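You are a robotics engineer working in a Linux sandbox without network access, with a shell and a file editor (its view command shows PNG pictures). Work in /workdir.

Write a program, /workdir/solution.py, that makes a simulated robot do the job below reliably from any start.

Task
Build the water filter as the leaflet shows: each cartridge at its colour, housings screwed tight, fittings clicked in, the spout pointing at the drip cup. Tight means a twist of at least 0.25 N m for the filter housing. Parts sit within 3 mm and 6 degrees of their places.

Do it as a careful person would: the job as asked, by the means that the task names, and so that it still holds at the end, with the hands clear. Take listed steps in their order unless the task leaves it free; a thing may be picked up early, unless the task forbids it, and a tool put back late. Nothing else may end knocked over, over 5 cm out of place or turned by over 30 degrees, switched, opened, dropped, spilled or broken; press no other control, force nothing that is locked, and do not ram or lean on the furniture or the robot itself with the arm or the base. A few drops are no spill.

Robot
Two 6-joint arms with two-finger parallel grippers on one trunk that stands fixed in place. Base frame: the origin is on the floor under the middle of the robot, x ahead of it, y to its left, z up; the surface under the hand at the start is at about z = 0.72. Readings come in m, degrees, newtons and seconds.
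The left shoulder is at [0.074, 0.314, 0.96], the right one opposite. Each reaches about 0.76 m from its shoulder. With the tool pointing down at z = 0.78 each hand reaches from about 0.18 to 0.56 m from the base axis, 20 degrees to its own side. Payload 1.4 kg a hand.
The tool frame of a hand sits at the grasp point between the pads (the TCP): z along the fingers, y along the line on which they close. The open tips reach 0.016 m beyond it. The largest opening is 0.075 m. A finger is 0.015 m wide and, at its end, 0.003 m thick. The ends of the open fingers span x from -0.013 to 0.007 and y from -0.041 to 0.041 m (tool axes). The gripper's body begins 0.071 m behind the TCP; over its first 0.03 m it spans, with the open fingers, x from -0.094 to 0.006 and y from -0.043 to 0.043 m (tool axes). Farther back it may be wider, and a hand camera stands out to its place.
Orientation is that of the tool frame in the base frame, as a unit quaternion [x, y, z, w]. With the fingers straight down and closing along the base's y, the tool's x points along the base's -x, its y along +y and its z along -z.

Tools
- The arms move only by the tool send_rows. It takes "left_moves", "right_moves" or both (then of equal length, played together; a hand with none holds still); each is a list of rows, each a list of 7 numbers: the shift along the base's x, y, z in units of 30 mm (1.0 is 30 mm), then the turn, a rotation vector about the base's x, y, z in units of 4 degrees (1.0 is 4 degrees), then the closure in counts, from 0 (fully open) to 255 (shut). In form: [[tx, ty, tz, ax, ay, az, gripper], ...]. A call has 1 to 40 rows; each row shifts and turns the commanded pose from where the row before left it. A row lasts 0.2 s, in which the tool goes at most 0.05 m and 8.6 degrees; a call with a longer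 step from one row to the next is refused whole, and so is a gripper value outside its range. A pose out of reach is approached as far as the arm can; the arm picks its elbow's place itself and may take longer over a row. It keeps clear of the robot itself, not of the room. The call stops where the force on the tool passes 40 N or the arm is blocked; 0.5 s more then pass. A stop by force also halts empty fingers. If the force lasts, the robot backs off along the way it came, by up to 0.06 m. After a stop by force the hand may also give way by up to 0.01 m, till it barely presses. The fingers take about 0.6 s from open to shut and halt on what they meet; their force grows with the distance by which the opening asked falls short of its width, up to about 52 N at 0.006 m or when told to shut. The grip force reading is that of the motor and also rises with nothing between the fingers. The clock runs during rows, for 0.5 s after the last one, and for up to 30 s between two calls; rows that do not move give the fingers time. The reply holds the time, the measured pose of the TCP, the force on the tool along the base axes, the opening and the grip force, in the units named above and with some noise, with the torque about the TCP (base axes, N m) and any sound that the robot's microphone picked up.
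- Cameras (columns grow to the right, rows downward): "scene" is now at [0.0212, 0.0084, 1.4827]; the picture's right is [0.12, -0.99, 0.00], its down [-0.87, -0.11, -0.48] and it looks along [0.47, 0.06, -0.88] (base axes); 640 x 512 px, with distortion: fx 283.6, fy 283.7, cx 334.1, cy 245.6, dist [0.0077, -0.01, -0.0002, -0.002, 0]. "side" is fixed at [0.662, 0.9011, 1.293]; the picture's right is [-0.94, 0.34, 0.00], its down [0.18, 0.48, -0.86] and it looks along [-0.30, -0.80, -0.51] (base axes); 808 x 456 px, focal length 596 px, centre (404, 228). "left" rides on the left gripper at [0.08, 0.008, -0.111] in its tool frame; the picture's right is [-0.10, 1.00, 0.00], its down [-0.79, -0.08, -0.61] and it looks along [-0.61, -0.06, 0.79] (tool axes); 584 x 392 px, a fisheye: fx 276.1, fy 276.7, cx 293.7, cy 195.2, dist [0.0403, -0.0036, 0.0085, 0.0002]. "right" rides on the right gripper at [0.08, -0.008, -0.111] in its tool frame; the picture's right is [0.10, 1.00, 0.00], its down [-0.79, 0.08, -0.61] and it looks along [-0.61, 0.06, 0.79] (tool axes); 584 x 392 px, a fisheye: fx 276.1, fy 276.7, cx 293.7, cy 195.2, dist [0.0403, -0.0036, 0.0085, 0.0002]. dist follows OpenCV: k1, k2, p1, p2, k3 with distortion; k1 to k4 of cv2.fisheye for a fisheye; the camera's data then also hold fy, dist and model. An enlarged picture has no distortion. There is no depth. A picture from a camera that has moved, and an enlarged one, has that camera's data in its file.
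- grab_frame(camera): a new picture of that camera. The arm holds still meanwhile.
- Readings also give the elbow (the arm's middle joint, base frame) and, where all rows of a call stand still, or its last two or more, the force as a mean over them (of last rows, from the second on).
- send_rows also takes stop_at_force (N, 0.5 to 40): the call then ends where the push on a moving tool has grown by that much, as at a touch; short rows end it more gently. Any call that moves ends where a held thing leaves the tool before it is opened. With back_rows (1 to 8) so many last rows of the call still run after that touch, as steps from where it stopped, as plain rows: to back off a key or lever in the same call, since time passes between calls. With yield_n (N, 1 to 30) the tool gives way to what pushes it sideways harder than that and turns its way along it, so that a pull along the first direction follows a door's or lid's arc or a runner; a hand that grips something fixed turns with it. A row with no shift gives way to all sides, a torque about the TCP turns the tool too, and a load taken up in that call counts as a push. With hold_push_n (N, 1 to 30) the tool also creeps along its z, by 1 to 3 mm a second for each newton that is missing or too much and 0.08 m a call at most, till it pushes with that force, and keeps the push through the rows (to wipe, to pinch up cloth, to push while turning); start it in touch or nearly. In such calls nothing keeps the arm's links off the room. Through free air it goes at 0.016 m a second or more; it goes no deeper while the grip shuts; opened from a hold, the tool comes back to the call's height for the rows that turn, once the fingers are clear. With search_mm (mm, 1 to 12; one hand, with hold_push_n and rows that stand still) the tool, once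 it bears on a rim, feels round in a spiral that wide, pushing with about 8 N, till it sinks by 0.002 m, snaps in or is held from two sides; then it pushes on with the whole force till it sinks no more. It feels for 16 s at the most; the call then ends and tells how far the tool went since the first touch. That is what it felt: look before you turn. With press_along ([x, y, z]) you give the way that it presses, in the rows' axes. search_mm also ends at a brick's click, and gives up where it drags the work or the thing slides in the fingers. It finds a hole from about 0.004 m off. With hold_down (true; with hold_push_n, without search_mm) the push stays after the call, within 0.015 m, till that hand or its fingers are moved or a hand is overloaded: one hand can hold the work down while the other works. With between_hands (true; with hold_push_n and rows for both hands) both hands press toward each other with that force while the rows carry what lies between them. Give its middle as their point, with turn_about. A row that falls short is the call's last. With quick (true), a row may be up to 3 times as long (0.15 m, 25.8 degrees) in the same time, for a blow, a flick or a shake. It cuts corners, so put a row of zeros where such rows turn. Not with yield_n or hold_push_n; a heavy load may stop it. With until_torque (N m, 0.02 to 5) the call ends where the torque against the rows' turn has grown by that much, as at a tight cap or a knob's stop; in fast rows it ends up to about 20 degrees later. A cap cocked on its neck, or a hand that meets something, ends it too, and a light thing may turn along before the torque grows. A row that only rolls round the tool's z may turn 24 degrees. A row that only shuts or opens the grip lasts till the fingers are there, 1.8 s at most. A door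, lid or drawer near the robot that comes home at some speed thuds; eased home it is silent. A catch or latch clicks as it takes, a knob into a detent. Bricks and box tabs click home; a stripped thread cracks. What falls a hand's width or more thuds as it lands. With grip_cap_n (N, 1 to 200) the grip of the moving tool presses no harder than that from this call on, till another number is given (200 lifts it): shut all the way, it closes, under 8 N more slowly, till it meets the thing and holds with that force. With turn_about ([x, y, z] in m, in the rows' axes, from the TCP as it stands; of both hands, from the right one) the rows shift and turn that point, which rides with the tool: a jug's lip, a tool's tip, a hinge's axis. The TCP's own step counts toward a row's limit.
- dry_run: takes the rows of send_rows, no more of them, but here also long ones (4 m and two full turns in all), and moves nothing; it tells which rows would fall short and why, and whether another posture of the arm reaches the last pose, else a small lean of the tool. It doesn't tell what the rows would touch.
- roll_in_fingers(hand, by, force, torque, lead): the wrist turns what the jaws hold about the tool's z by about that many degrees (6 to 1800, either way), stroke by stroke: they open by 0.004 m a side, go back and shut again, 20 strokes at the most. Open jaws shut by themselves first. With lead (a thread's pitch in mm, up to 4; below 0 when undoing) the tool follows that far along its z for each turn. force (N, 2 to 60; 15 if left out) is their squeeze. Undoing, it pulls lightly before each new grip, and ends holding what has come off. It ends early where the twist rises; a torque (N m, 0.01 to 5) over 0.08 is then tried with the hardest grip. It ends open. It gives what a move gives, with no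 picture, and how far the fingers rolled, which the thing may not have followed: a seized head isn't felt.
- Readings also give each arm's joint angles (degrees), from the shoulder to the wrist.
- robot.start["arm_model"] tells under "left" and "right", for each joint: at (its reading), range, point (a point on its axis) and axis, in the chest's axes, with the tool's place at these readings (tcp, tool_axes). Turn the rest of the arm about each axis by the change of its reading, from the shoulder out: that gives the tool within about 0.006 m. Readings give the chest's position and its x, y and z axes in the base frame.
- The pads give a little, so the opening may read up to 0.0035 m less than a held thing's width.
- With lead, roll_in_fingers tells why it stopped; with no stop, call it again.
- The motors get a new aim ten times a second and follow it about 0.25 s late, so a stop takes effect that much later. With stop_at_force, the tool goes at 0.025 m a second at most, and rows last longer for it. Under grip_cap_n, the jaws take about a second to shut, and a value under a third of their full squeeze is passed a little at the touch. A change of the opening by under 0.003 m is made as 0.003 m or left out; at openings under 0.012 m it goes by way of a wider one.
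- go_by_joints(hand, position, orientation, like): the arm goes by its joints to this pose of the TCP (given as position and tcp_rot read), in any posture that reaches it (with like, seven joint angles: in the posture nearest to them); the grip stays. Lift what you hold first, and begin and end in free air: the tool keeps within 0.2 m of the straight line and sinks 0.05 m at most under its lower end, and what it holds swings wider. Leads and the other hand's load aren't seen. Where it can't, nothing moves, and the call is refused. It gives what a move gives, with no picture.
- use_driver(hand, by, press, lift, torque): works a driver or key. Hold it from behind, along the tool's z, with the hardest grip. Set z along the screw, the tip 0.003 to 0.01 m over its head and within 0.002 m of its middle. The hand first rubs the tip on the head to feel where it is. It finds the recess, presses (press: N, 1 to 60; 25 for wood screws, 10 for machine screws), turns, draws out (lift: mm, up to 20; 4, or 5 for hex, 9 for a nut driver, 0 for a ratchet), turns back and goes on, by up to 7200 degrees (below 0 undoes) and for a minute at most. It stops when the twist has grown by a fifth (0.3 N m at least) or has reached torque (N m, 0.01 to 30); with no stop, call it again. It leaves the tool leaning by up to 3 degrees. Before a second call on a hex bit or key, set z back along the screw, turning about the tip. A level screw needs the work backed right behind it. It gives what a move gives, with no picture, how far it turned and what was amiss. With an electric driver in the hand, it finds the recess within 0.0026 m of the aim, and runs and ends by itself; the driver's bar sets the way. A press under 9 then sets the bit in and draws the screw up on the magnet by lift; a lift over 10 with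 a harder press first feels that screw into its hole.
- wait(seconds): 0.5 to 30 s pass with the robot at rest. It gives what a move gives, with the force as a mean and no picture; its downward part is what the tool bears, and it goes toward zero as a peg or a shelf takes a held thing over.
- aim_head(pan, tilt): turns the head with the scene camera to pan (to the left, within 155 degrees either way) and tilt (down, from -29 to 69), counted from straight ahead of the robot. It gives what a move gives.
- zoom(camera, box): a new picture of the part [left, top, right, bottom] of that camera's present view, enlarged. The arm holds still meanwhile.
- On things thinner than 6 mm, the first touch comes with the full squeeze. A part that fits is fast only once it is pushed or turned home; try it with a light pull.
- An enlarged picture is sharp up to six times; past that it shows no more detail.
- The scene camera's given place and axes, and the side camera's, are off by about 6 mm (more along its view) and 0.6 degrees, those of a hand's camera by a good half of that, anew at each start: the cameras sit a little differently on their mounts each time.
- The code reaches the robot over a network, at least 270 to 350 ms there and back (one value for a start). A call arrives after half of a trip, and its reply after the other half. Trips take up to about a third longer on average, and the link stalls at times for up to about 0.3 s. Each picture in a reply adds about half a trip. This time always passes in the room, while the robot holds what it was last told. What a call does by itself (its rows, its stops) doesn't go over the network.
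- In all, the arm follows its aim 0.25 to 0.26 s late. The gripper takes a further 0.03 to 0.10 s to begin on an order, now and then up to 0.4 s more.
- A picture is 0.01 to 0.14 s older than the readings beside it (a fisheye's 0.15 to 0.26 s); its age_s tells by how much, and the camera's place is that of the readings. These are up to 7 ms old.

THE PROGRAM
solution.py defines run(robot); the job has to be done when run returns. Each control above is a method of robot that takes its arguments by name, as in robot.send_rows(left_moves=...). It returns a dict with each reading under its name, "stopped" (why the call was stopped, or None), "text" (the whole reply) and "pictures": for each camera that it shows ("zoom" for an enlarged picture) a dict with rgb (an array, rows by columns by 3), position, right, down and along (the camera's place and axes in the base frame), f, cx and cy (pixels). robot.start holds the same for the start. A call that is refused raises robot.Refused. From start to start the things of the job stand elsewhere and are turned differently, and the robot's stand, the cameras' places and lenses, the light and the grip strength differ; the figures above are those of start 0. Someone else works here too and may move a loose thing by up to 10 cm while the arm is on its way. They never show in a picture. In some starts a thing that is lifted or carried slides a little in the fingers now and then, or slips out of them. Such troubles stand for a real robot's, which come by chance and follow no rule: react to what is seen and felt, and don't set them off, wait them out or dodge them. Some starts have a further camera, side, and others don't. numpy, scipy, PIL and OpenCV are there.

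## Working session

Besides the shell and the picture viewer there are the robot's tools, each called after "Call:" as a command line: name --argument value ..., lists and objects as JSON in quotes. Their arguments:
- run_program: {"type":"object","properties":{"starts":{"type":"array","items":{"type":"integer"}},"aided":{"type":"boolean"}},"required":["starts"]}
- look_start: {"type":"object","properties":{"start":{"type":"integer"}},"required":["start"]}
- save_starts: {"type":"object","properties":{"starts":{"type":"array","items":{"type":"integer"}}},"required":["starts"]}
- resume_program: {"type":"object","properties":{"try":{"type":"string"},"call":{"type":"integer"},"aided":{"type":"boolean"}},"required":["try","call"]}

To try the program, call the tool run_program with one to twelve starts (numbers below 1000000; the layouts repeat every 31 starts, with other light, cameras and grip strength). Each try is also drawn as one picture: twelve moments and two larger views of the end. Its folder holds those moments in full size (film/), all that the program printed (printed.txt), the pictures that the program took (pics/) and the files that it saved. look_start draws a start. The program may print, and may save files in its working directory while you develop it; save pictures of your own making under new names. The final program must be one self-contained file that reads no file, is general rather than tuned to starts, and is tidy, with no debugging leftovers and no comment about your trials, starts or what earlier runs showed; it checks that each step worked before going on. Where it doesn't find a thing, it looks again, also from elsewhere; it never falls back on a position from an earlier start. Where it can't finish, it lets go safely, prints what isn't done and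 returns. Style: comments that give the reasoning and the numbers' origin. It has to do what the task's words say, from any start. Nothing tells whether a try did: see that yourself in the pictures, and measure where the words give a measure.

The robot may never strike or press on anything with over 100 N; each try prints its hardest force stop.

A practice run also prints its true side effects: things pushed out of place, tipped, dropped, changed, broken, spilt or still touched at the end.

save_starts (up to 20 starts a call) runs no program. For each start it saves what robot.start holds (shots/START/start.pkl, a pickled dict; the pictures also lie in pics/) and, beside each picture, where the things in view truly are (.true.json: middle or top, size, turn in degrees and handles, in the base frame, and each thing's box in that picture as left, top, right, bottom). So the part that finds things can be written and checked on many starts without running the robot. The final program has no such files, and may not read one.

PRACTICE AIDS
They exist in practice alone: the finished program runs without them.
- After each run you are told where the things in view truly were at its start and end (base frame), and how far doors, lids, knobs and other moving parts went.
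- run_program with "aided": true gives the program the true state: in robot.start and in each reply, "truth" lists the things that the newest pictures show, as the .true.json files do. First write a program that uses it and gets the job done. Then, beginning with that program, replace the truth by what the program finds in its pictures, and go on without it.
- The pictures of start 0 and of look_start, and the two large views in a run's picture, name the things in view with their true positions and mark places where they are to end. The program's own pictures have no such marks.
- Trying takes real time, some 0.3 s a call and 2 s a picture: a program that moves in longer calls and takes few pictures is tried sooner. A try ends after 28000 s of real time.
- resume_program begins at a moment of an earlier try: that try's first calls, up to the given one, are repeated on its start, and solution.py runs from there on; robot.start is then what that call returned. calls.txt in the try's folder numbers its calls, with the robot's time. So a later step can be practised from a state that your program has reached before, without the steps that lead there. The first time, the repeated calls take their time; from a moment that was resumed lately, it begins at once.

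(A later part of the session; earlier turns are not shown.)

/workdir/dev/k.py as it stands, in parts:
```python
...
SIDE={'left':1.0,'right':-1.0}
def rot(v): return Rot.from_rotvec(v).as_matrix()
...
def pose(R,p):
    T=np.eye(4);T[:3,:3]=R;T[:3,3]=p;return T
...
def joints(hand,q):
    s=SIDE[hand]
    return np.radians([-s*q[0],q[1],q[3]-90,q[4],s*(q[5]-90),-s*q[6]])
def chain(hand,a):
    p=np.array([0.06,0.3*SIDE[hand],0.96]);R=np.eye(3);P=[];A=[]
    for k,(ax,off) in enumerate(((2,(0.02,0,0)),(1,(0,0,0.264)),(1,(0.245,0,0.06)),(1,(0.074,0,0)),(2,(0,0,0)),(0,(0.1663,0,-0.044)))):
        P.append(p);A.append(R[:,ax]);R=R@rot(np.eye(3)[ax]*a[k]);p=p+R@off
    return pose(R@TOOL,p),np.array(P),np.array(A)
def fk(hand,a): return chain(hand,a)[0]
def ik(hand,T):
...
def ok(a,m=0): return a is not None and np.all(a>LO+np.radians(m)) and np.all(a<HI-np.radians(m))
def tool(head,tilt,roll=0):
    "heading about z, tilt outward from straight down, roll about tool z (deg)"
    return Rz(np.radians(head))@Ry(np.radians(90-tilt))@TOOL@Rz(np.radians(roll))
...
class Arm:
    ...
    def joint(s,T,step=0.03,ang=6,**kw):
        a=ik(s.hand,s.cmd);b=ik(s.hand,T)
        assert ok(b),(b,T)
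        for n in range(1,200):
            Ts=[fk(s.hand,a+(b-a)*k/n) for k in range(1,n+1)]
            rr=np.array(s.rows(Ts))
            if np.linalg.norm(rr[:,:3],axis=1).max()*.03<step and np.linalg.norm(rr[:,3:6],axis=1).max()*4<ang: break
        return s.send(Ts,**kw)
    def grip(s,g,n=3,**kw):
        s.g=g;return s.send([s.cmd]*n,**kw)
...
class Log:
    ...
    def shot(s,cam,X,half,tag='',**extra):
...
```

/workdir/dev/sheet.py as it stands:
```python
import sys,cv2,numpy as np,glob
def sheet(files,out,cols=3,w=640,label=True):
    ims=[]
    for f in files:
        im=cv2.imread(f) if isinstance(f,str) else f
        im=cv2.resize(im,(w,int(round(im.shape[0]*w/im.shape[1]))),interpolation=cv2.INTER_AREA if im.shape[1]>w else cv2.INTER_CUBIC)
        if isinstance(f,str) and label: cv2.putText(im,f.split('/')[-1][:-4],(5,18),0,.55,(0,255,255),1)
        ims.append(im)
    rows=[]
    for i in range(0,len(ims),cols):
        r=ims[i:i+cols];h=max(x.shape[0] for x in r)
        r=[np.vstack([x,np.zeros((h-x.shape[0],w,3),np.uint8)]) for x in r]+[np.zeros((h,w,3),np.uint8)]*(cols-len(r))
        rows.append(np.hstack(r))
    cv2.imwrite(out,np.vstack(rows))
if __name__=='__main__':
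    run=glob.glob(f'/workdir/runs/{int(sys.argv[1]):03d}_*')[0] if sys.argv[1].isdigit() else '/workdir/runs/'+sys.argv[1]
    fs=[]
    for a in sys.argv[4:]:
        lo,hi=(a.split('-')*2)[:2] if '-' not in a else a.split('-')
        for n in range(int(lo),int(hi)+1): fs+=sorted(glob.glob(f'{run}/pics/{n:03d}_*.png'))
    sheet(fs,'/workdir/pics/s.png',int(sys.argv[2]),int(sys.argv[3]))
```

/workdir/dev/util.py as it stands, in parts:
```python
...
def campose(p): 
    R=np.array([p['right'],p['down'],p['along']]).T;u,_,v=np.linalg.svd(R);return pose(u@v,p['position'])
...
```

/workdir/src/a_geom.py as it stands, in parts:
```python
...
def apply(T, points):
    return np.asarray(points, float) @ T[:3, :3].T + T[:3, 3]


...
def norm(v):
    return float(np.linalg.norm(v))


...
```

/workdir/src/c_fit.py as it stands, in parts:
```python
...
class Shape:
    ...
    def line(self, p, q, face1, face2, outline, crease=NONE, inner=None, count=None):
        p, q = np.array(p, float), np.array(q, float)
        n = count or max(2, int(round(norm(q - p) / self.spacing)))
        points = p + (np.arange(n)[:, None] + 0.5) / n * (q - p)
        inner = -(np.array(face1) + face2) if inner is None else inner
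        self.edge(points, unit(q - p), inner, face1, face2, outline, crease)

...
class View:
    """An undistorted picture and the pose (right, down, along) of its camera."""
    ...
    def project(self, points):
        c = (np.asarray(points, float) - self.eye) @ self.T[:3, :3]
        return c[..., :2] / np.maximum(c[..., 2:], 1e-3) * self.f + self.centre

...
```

View /workdir/pics/s1.png

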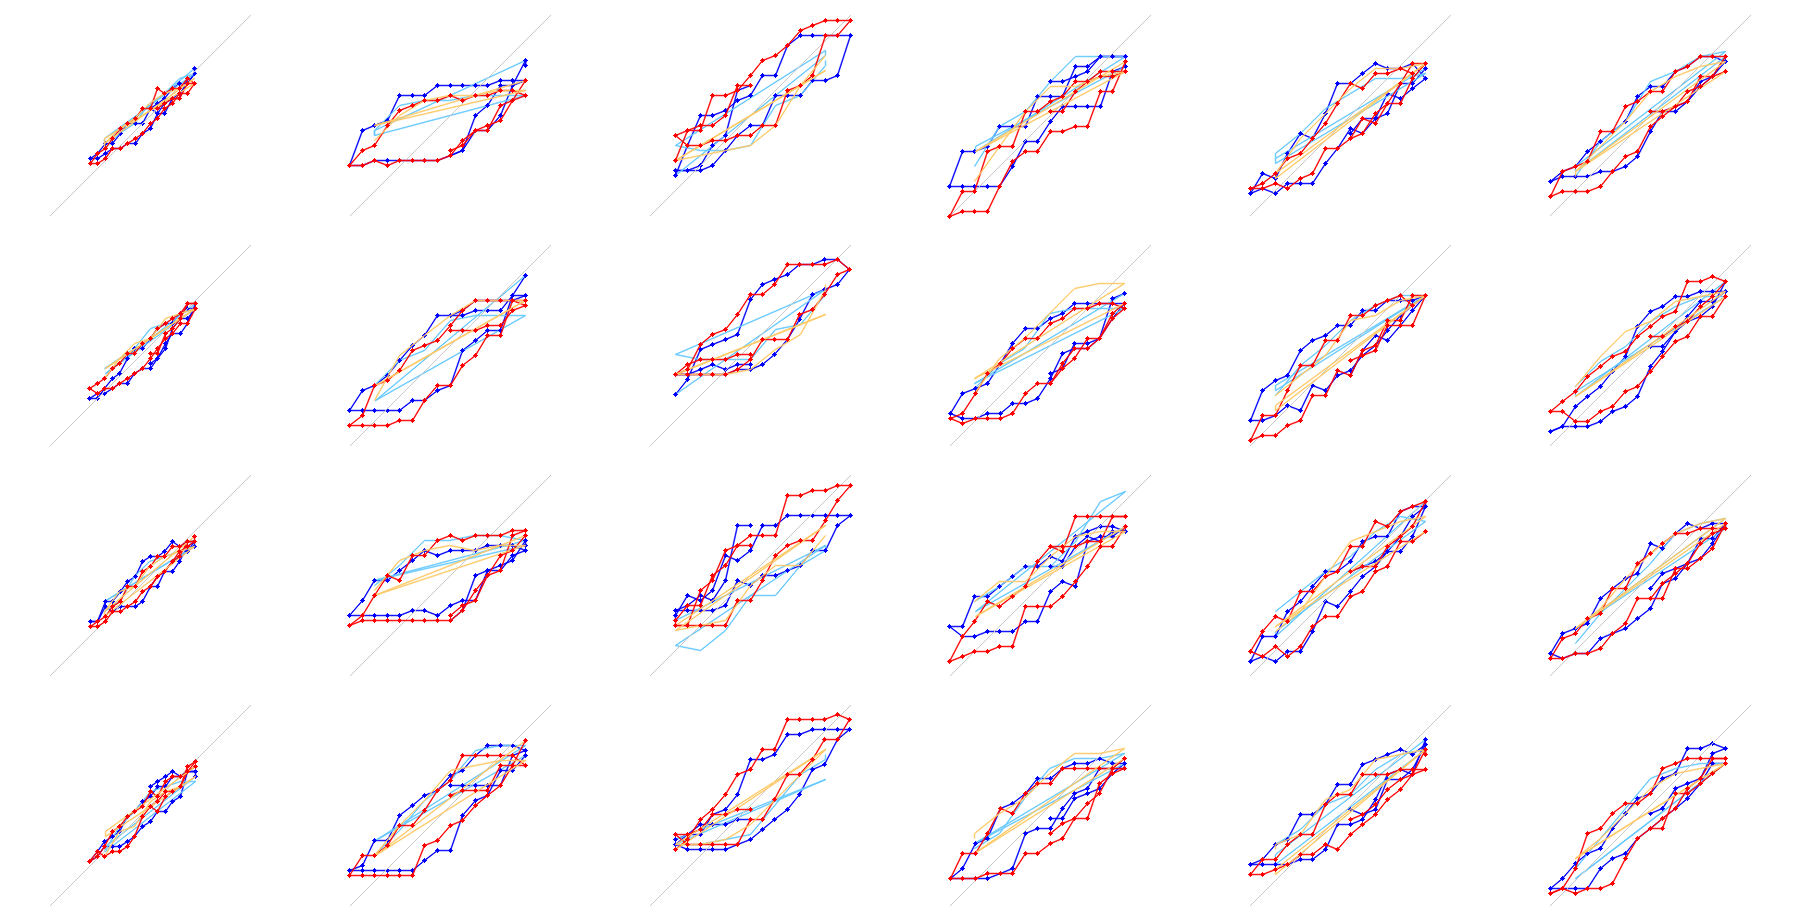

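View /workdir/pics/s.png

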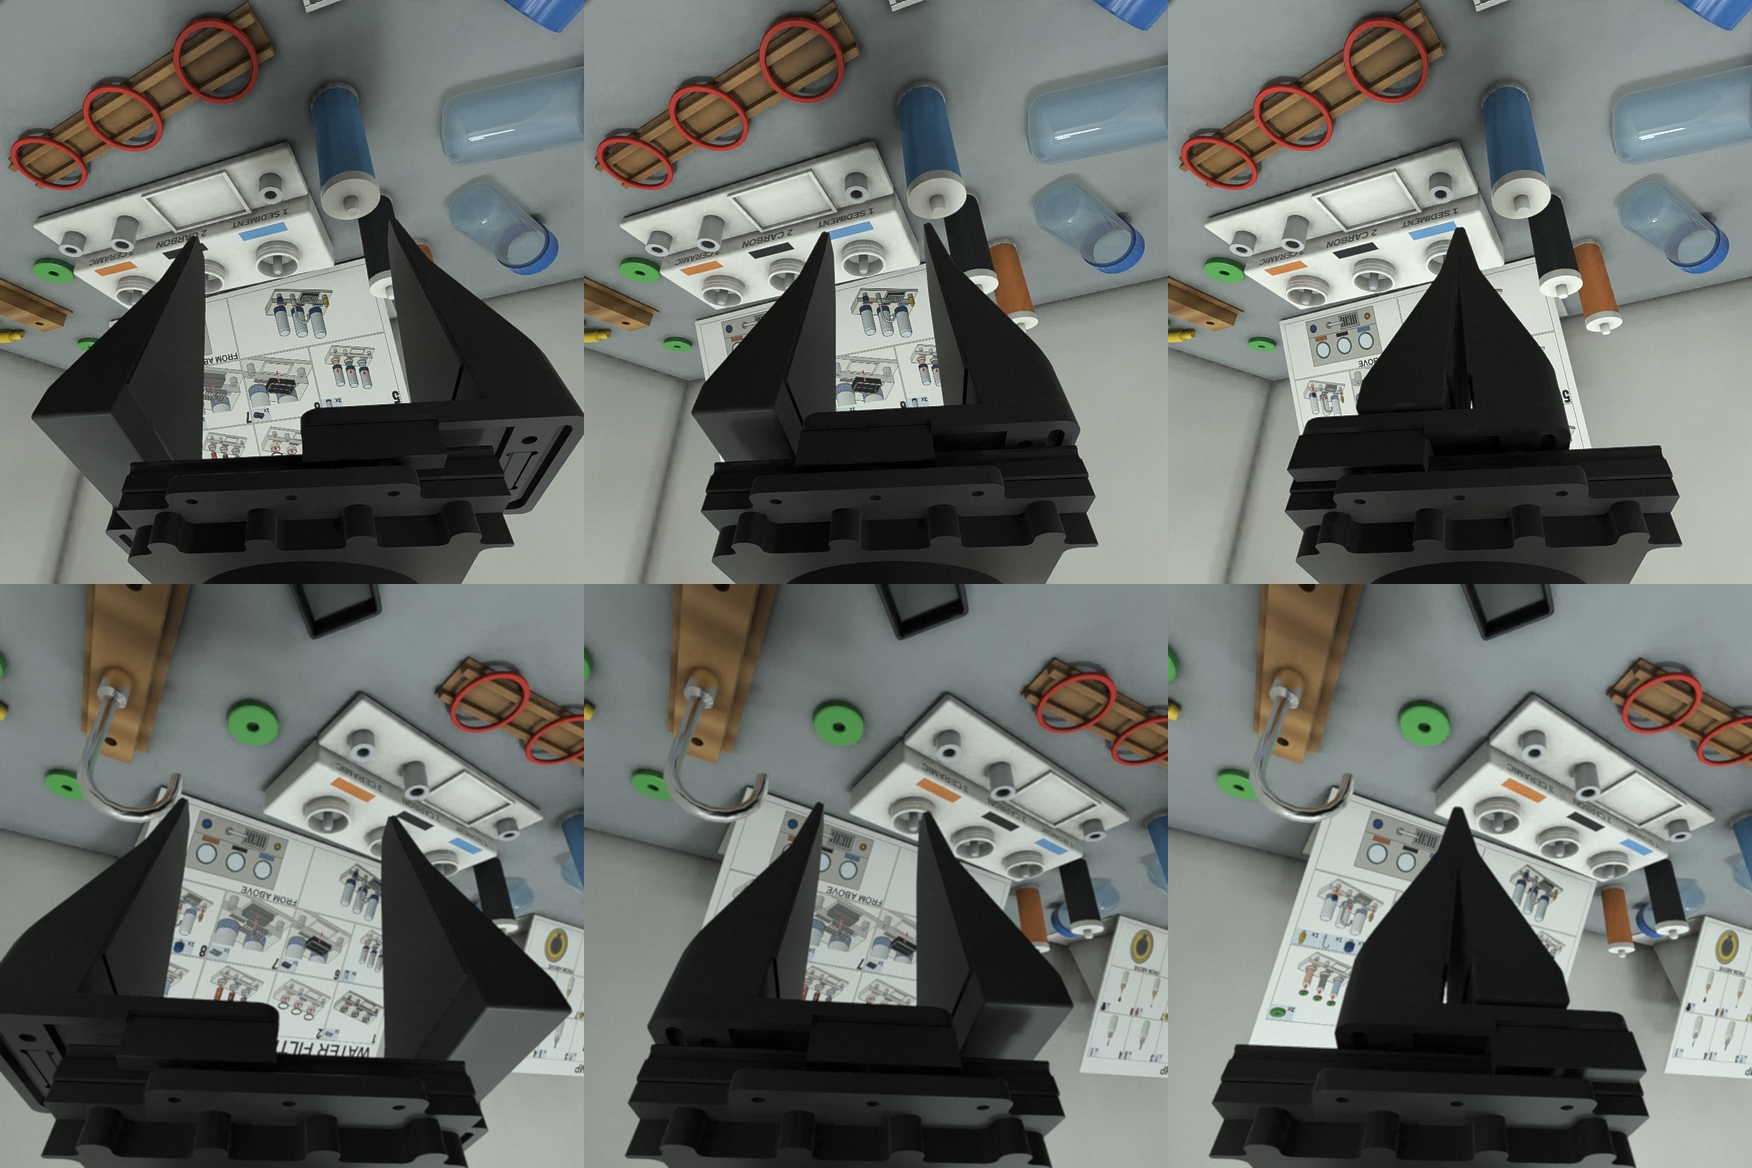

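```bash
cd /workdir; cat > solution.py <<'E'
import sys,os,time,pickle
sys.path.insert(0,'/workdir/dev')
from k import *
def run(robot):
    robot=Log(robot)
    A={h:Arm(robot,h) for h in SIDE}
    park={h:pose(tool(-20*s,20),[0.25,0.24*s,1.02]) for h,s in SIDE.items()}
    for h in SIDE: A[h].joint(park[h])
    eye=robot.start['pictures']['side']['position'];L=A['left']
    for ax,c in ((1,[.47,.3,1.1]),(0,[.47,.3,1.1]),(2,[.45,.35,1.15])):
        c=np.array(c);v=(eye-c)/np.linalg.norm(eye-c);best=None
        for sg in (1,-1):
          for a in np.radians(np.arange(0,360,5)):
            u=np.cross(v,[0,0,1]);u/=np.linalg.norm(u);u=rot(v*a)@u
            R=np.zeros((3,3));R[:,ax]=sg*v;R[:,(ax+1)%3]=u;R[:,(ax+2)%3]=np.cross(sg*v,u)
            T=pose(R,c+R@[0.02,0,0.1]);q=ik('left',T)
            if ok(q,3) and T[2,3]>1.0 and T[0,3]<.56:
                sc=np.abs(q[3:]).max()
                if best is None or sc<best[0]: best=(sc,T)
        if best is None: print('none',ax);continue
        T=best[1];L.joint(T);print(ax,T)
        for g in (0,255):
            L.grip(g,4)
            robot.shot('side',c,0.3,'hand');robot.shot('side',T[:3,3]-T[:3,2]*.035-T[:3,0]*.035*(ax==1),0.12,'hand')
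        L.grip(0)
E
```

```text
(no output)
```

Call:
run_program --starts '[0]'

```text
start 0: the program ran to its end; ended at 41 s after 26 calls; force stops 0; side effects: none; picture: runs/008_start0/film.png
truly, at the start (base frame, m): water filter base middle [0.483, 0.079, 0.75], turned -94.0 degrees; seal ring middle [0.312, 0.158, 0.734], turned -81.0 degrees; sediment cartridge middle [0.304, 0.233, 0.777], turned 176.0 degrees; spacer disc middle [0.322, -0.364, 0.725], turned -51.0 degrees; seal ring middle [0.326, 0.071, 0.734], turned -81.0 degrees; carbon cartridge middle [0.484, 0.269, 0.777], turned -87.0 degrees; spacer disc middle [0.408, -0.328, 0.725], turned 30.0 degrees; seal ring middle [0.339, -0.015, 0.734], turned -81.0 degrees; ceramic cartridge middle [0.578, 0.317, 0.777], turned 89.0 degrees; spacer disc middle [0.502, -0.12, 0.725], turned 43.0 degrees; drip cup middle [0.264, -0.138, 0.73], turned -113.0 degrees; drip grid middle [0.282, 0.417, 0.733], turned 81.0 degrees; filter housing middle [0.355, 0.361, 0.785], turned -84.0 degrees; filter housing middle [0.463, 0.343, 0.785], turned -71.0 degrees; filter housing middle [0.663, 0.407, 0.748], turned -4.0 degrees; inlet nipple middle [0.606, -0.161, 0.73], turned 82.0 degrees
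truly, at the end (base frame, m): water filter base middle [0.483, 0.079, 0.75], turned -94.0 degrees; seal ring middle [0.312, 0.158, 0.734], turned -81.0 degrees; sediment cartridge middle [0.304, 0.233, 0.777], turned 176.0 degrees; spacer disc middle [0.322, -0.364, 0.725], turned -51.0 degrees; seal ring middle [0.326, 0.071, 0.734], turned -81.0 degrees; carbon cartridge middle [0.484, 0.269, 0.777], turned -87.0 degrees; spacer disc middle [0.408, -0.328, 0.725], turned 30.0 degrees; seal ring middle [0.339, -0.015, 0.734], turned -81.0 degrees; ceramic cartridge middle [0.578, 0.317, 0.777], turned 89.0 degrees; spacer disc middle [0.502, -0.12, 0.725], turned 43.0 degrees; drip cup middle [0.264, -0.138, 0.73], turned -113.0 degrees; drip grid middle [0.282, 0.417, 0.733], turned 81.0 degrees; filter housing middle [0.355, 0.361, 0.785], turned -84.0 degrees; filter housing middle [0.463, 0.343, 0.785], turned -71.0 degrees; filter housing middle [0.663, 0.407, 0.748], turned -4.0 degrees; inlet nipple middle [0.606, -0.161, 0.73], turned 82.0 degrees
1 [[-0.2422  0.291   0.9256  0.5577]
 [ 0.3659  0.9109 -0.1906  0.2883]
 [-0.8986  0.2925 -0.3271  1.0493]
 [ 0.      0.      0.      1.    ]]
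0 [[-0.291  -0.6107  0.7365  0.5378]
 [-0.9109  0.4122 -0.0181  0.28  ]
 [-0.2925 -0.6762 -0.6762  1.0265]
 [ 0.      0.      0.      1.    ]]
2 [[ 0.3232 -0.8796  0.3489  0.4914]
 [ 0.1193  0.4037  0.9071  0.4431]
 [-0.9388 -0.2515  0.2354  1.1548]
 [ 0.      0.      0.      1.    ]]
```

```bash
cd /workdir/dev; cat > /tmp/t.py <<'E'
import sys;sys.path.insert(0,'/workdir/dev')
from util import *
ims=[]
for n,ax in ((1,1),(2,1),(5,0),(6,0),(9,2),(8,0)):
    try: d=pickle.load(open(f'/workdir/runs/008_start0/shot{n:03d}.pkl','rb'))
    except: continue
    v=View(d['pic'],campose(d['pic']));a=K.joints('left',d['r']['left_joint angles'])
    a=a+np.array([.11,-.3+.2,.22+.3,2.59+.2,2.31,-.3])*DEG
    T=K.fk('left',a)@pose(None,[0.001,-.001,0.001])
    wide=n%4==1
    lim=(-.17,.17,-.29,.05) if wide else (-.11,.03,-.11,.03) if ax==1 else (-.075,.075,-.12,.03)
    if ax==2: lim=(-.17,.17,-.17,.17)
    N=640;U,V=np.meshgrid(np.linspace(lim[0],lim[1],N),np.linspace(lim[2],lim[3],N))
    P=np.stack([U,0*U,V] if ax==1 else [0*U,U,V] if ax==0 else [U,V,0*U-.07],-1)
    u=v.project(apply(T,P)).astype(np.float32);im=cv2.remap(v.rgb[...,::-1].copy(),u,None,cv2.INTER_CUBIC)
    im=(255*(im/255.)**.55).astype(np.uint8);st=.02 if wide else .01;ov=im.copy()
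    for x in np.arange(-.3,.3,st):
        px=int((x-lim[0])/(lim[1]-lim[0])*(N-1));py=int((x-lim[2])/(lim[3]-lim[2])*(N-1));col=(0,0,255) if abs(x)<1e-6 else (255,255,0)
        cv2.line(ov,(px,0),(px,N),col);cv2.line(ov,(0,py),(N,py),col)
        cv2.putText(im,f'{x*1000:.0f}',(px-10,N-4),0,.33,(0,255,255));cv2.putText(im,f'{x*1000:.0f}',(0,py),0,.33,(0,255,255))
    ims.append(cv2.addWeighted(im,.75,ov,.25,0))
sheet(ims,'/workdir/pics/s.png',3,640)
E
python3 /tmp/t.py
```

```text
(no output)
```

View /workdir/pics/s.png

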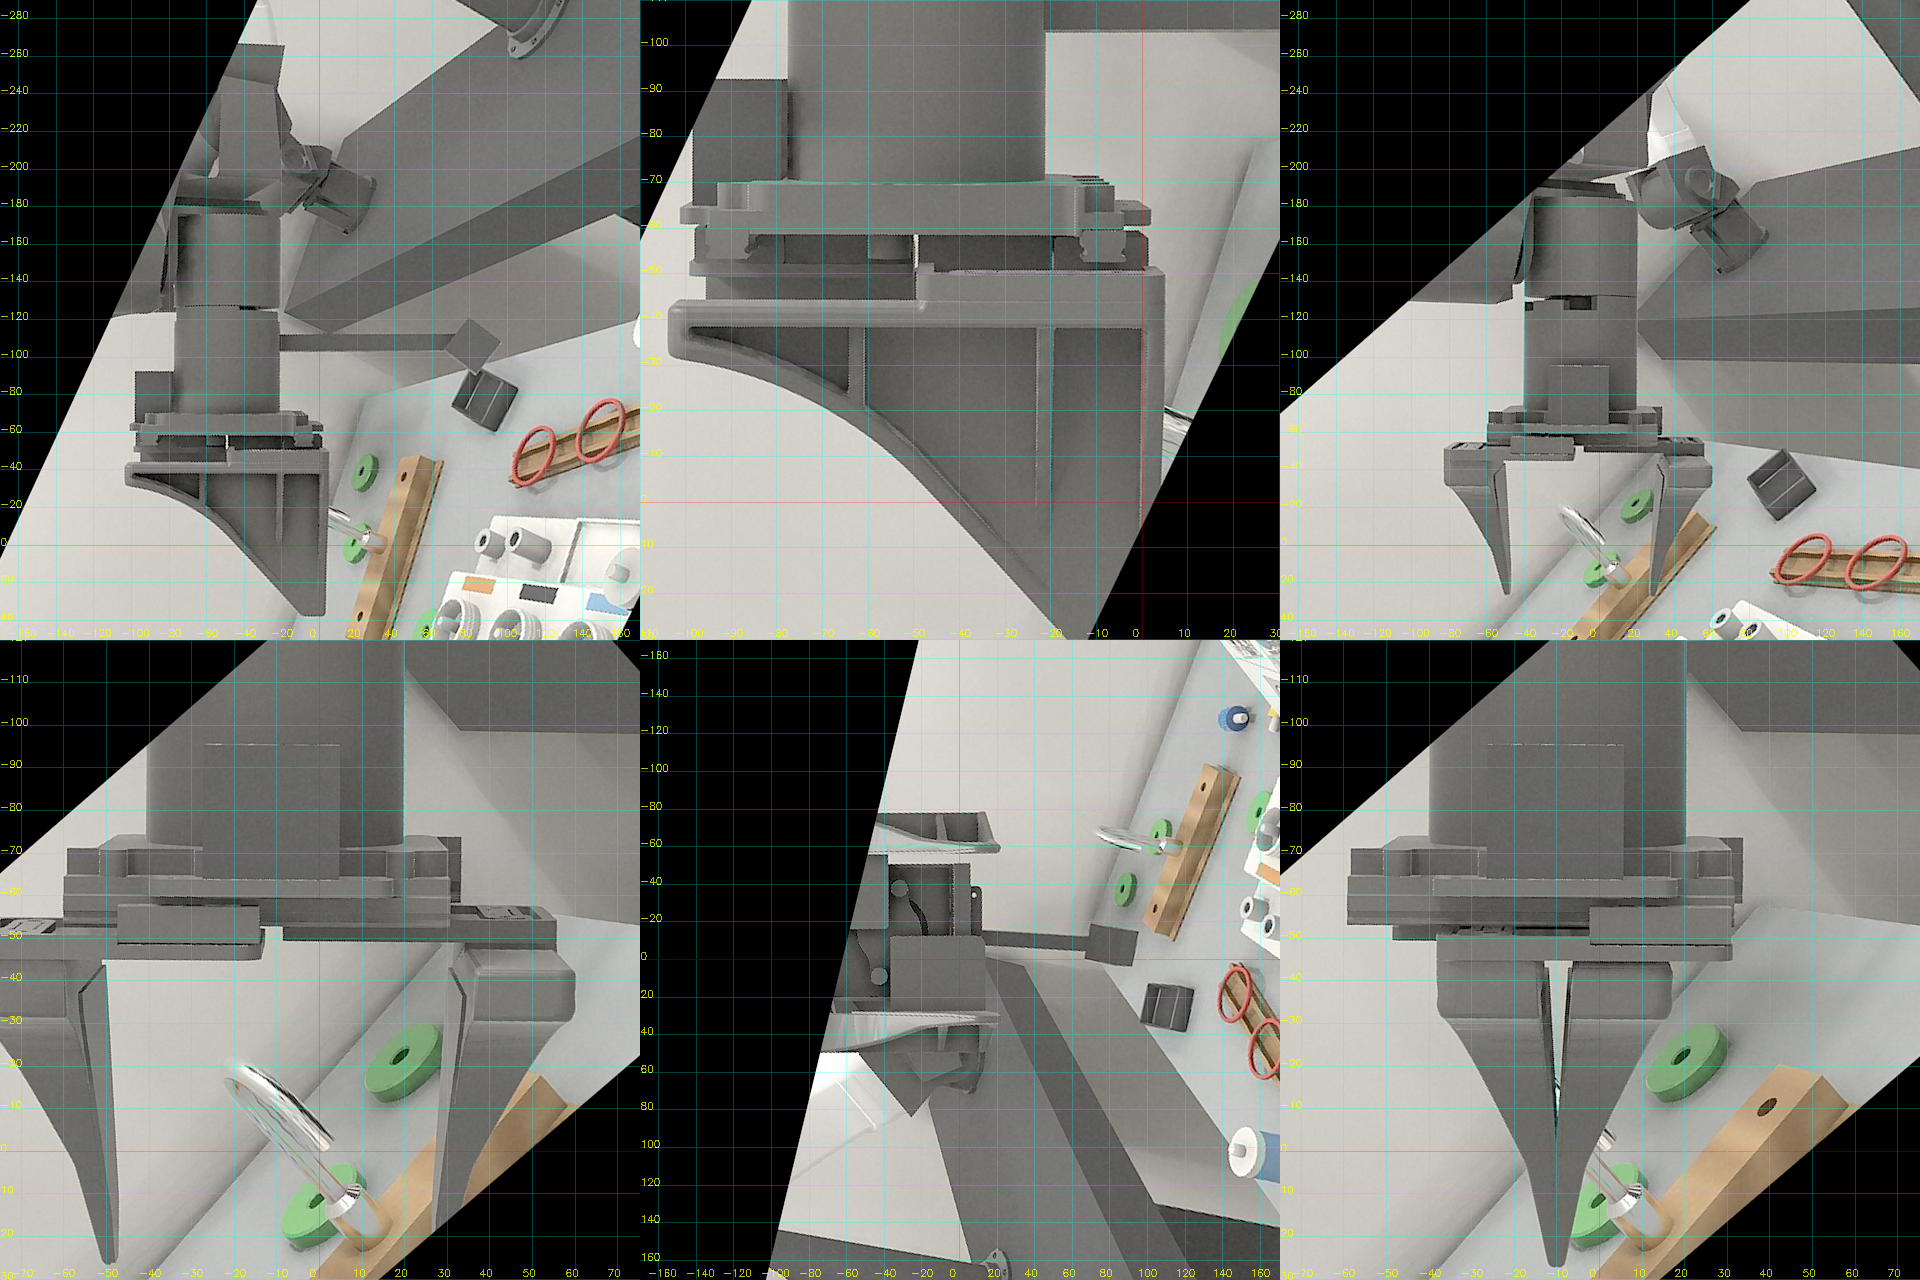

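```bash
cd /workdir/dev; cat > /tmp/t.py <<'E'
import sys;sys.path.insert(0,'/workdir/dev')
from util import *
for s in (2,3):
  for hand in K.SIDE:
    L=[];Tq=[];
    for i,(h,out) in enumerate(pickle.load(open(f'/workdir/runs/007_start{s}/fric.pkl','rb'))):
        if h!=hand: continue
        l=[];t=[]
        for a,r in out:
            q=K.joints(h,r[h+'_joint angles']);T,P,A=K.chain(h,q)
            J=np.hstack([np.cross(A,T[:3,3]-P),A]);t.append(J@np.r_[r[h+'_force'],r[h+'_ft_torque']]);l.append(q-a)
        l=np.array(l);t=np.array(t)
        print(s,h,i,'k',np.array([np.polyfit(l[:,j],t[:,j],1)[0] for j in range(6)]).round(0),'t0',np.array([np.polyfit(l[:,j],t[:,j],1)[1] for j in range(6)]).round(2),'corr',np.array([np.corrcoef(l[:,j],t[:,j])[0,1] for j in range(6)]).round(2),'tau',t.std(0).round(2),'lag',(l.std(0)/DEG).round(2))
E
python3 /tmp/t.py
```

```text
2 left 0 k [  75.  -15.  154. -109.   13.   10.] t0 [ 0.    0.18 -0.02  0.38  0.03 -0.  ] corr [ 0.57 -0.32  0.68 -0.67  0.74  0.81] tau [0.41 0.66 1.89 1.31 0.16 0.09] lag [0.18 0.81 0.47 0.46 0.52 0.4 ]
2 left 1 k [ 38. -43. 138. -71.  20.  11.] t0 [ 0.01  0.21 -0.21 -0.05 -0.02 -0.  ] corr [ 0.72 -0.84  0.87 -0.78  0.86  0.85] tau [0.22 0.45 1.51 0.92 0.2  0.1 ] lag [0.24 0.5  0.54 0.58 0.5  0.41]
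2 right 2 k [  50.  -21.  139. -111.   17.    9.] t0 [-0.01  0.22  0.2   0.39 -0.02 -0.  ] corr [ 0.53 -0.48  0.78 -0.72  0.7   0.79] tau [0.42 0.65 2.02 1.4  0.15 0.08] lag [0.26 0.86 0.65 0.52 0.36 0.41]
2 right 3 k [ 35. -46. 139. -88.  19.  10.] t0 [ 0.03  0.12 -0.02 -0.01 -0.03  0.01] corr [ 0.57 -0.84  0.91 -0.87  0.78  0.72] tau [0.24 0.49 1.55 0.93 0.19 0.09] lag [0.22 0.51 0.58 0.53 0.44 0.37]
3 left 0 k [  66.  -16.  155. -119.   17.   10.] t0 [-0.06  0.28 -0.25  0.04  0.02 -0.01] corr [ 0.64 -0.38  0.79 -0.68  0.83  0.81] tau [0.39 0.6  1.88 1.3  0.15 0.08] lag [0.22 0.81 0.55 0.42 0.42 0.4 ]
3 left 1 k [ 47. -50. 136. -73.  26.   9.] t0 [-0.02  0.08 -0.2  -0.    0.03 -0.01] corr [ 0.68 -0.86  0.89 -0.8   0.85  0.76] tau [0.26 0.53 1.6  0.94 0.22 0.09] lag [0.22 0.52 0.6  0.59 0.41 0.46]
3 right 2 k [ 78. -15. 158. -99.  14.  11.] t0 [ 0.06  0.14 -0.27  0.15  0.    0.01] corr [ 0.58 -0.33  0.75 -0.67  0.72  0.8 ] tau [0.39 0.63 1.87 1.28 0.15 0.1 ] lag [0.17 0.8  0.51 0.5  0.42 0.42]
3 right 3 k [ 38. -46. 143. -63.  17.  11.] t0 [ 0.06  0.14 -0.29 -0.06  0.03  0.03] corr [ 0.49 -0.78  0.84 -0.8   0.72  0.81] tau [0.23 0.47 1.45 0.85 0.19 0.11] lag [0.17 0.46 0.48 0.62 0.46 0.45]
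```

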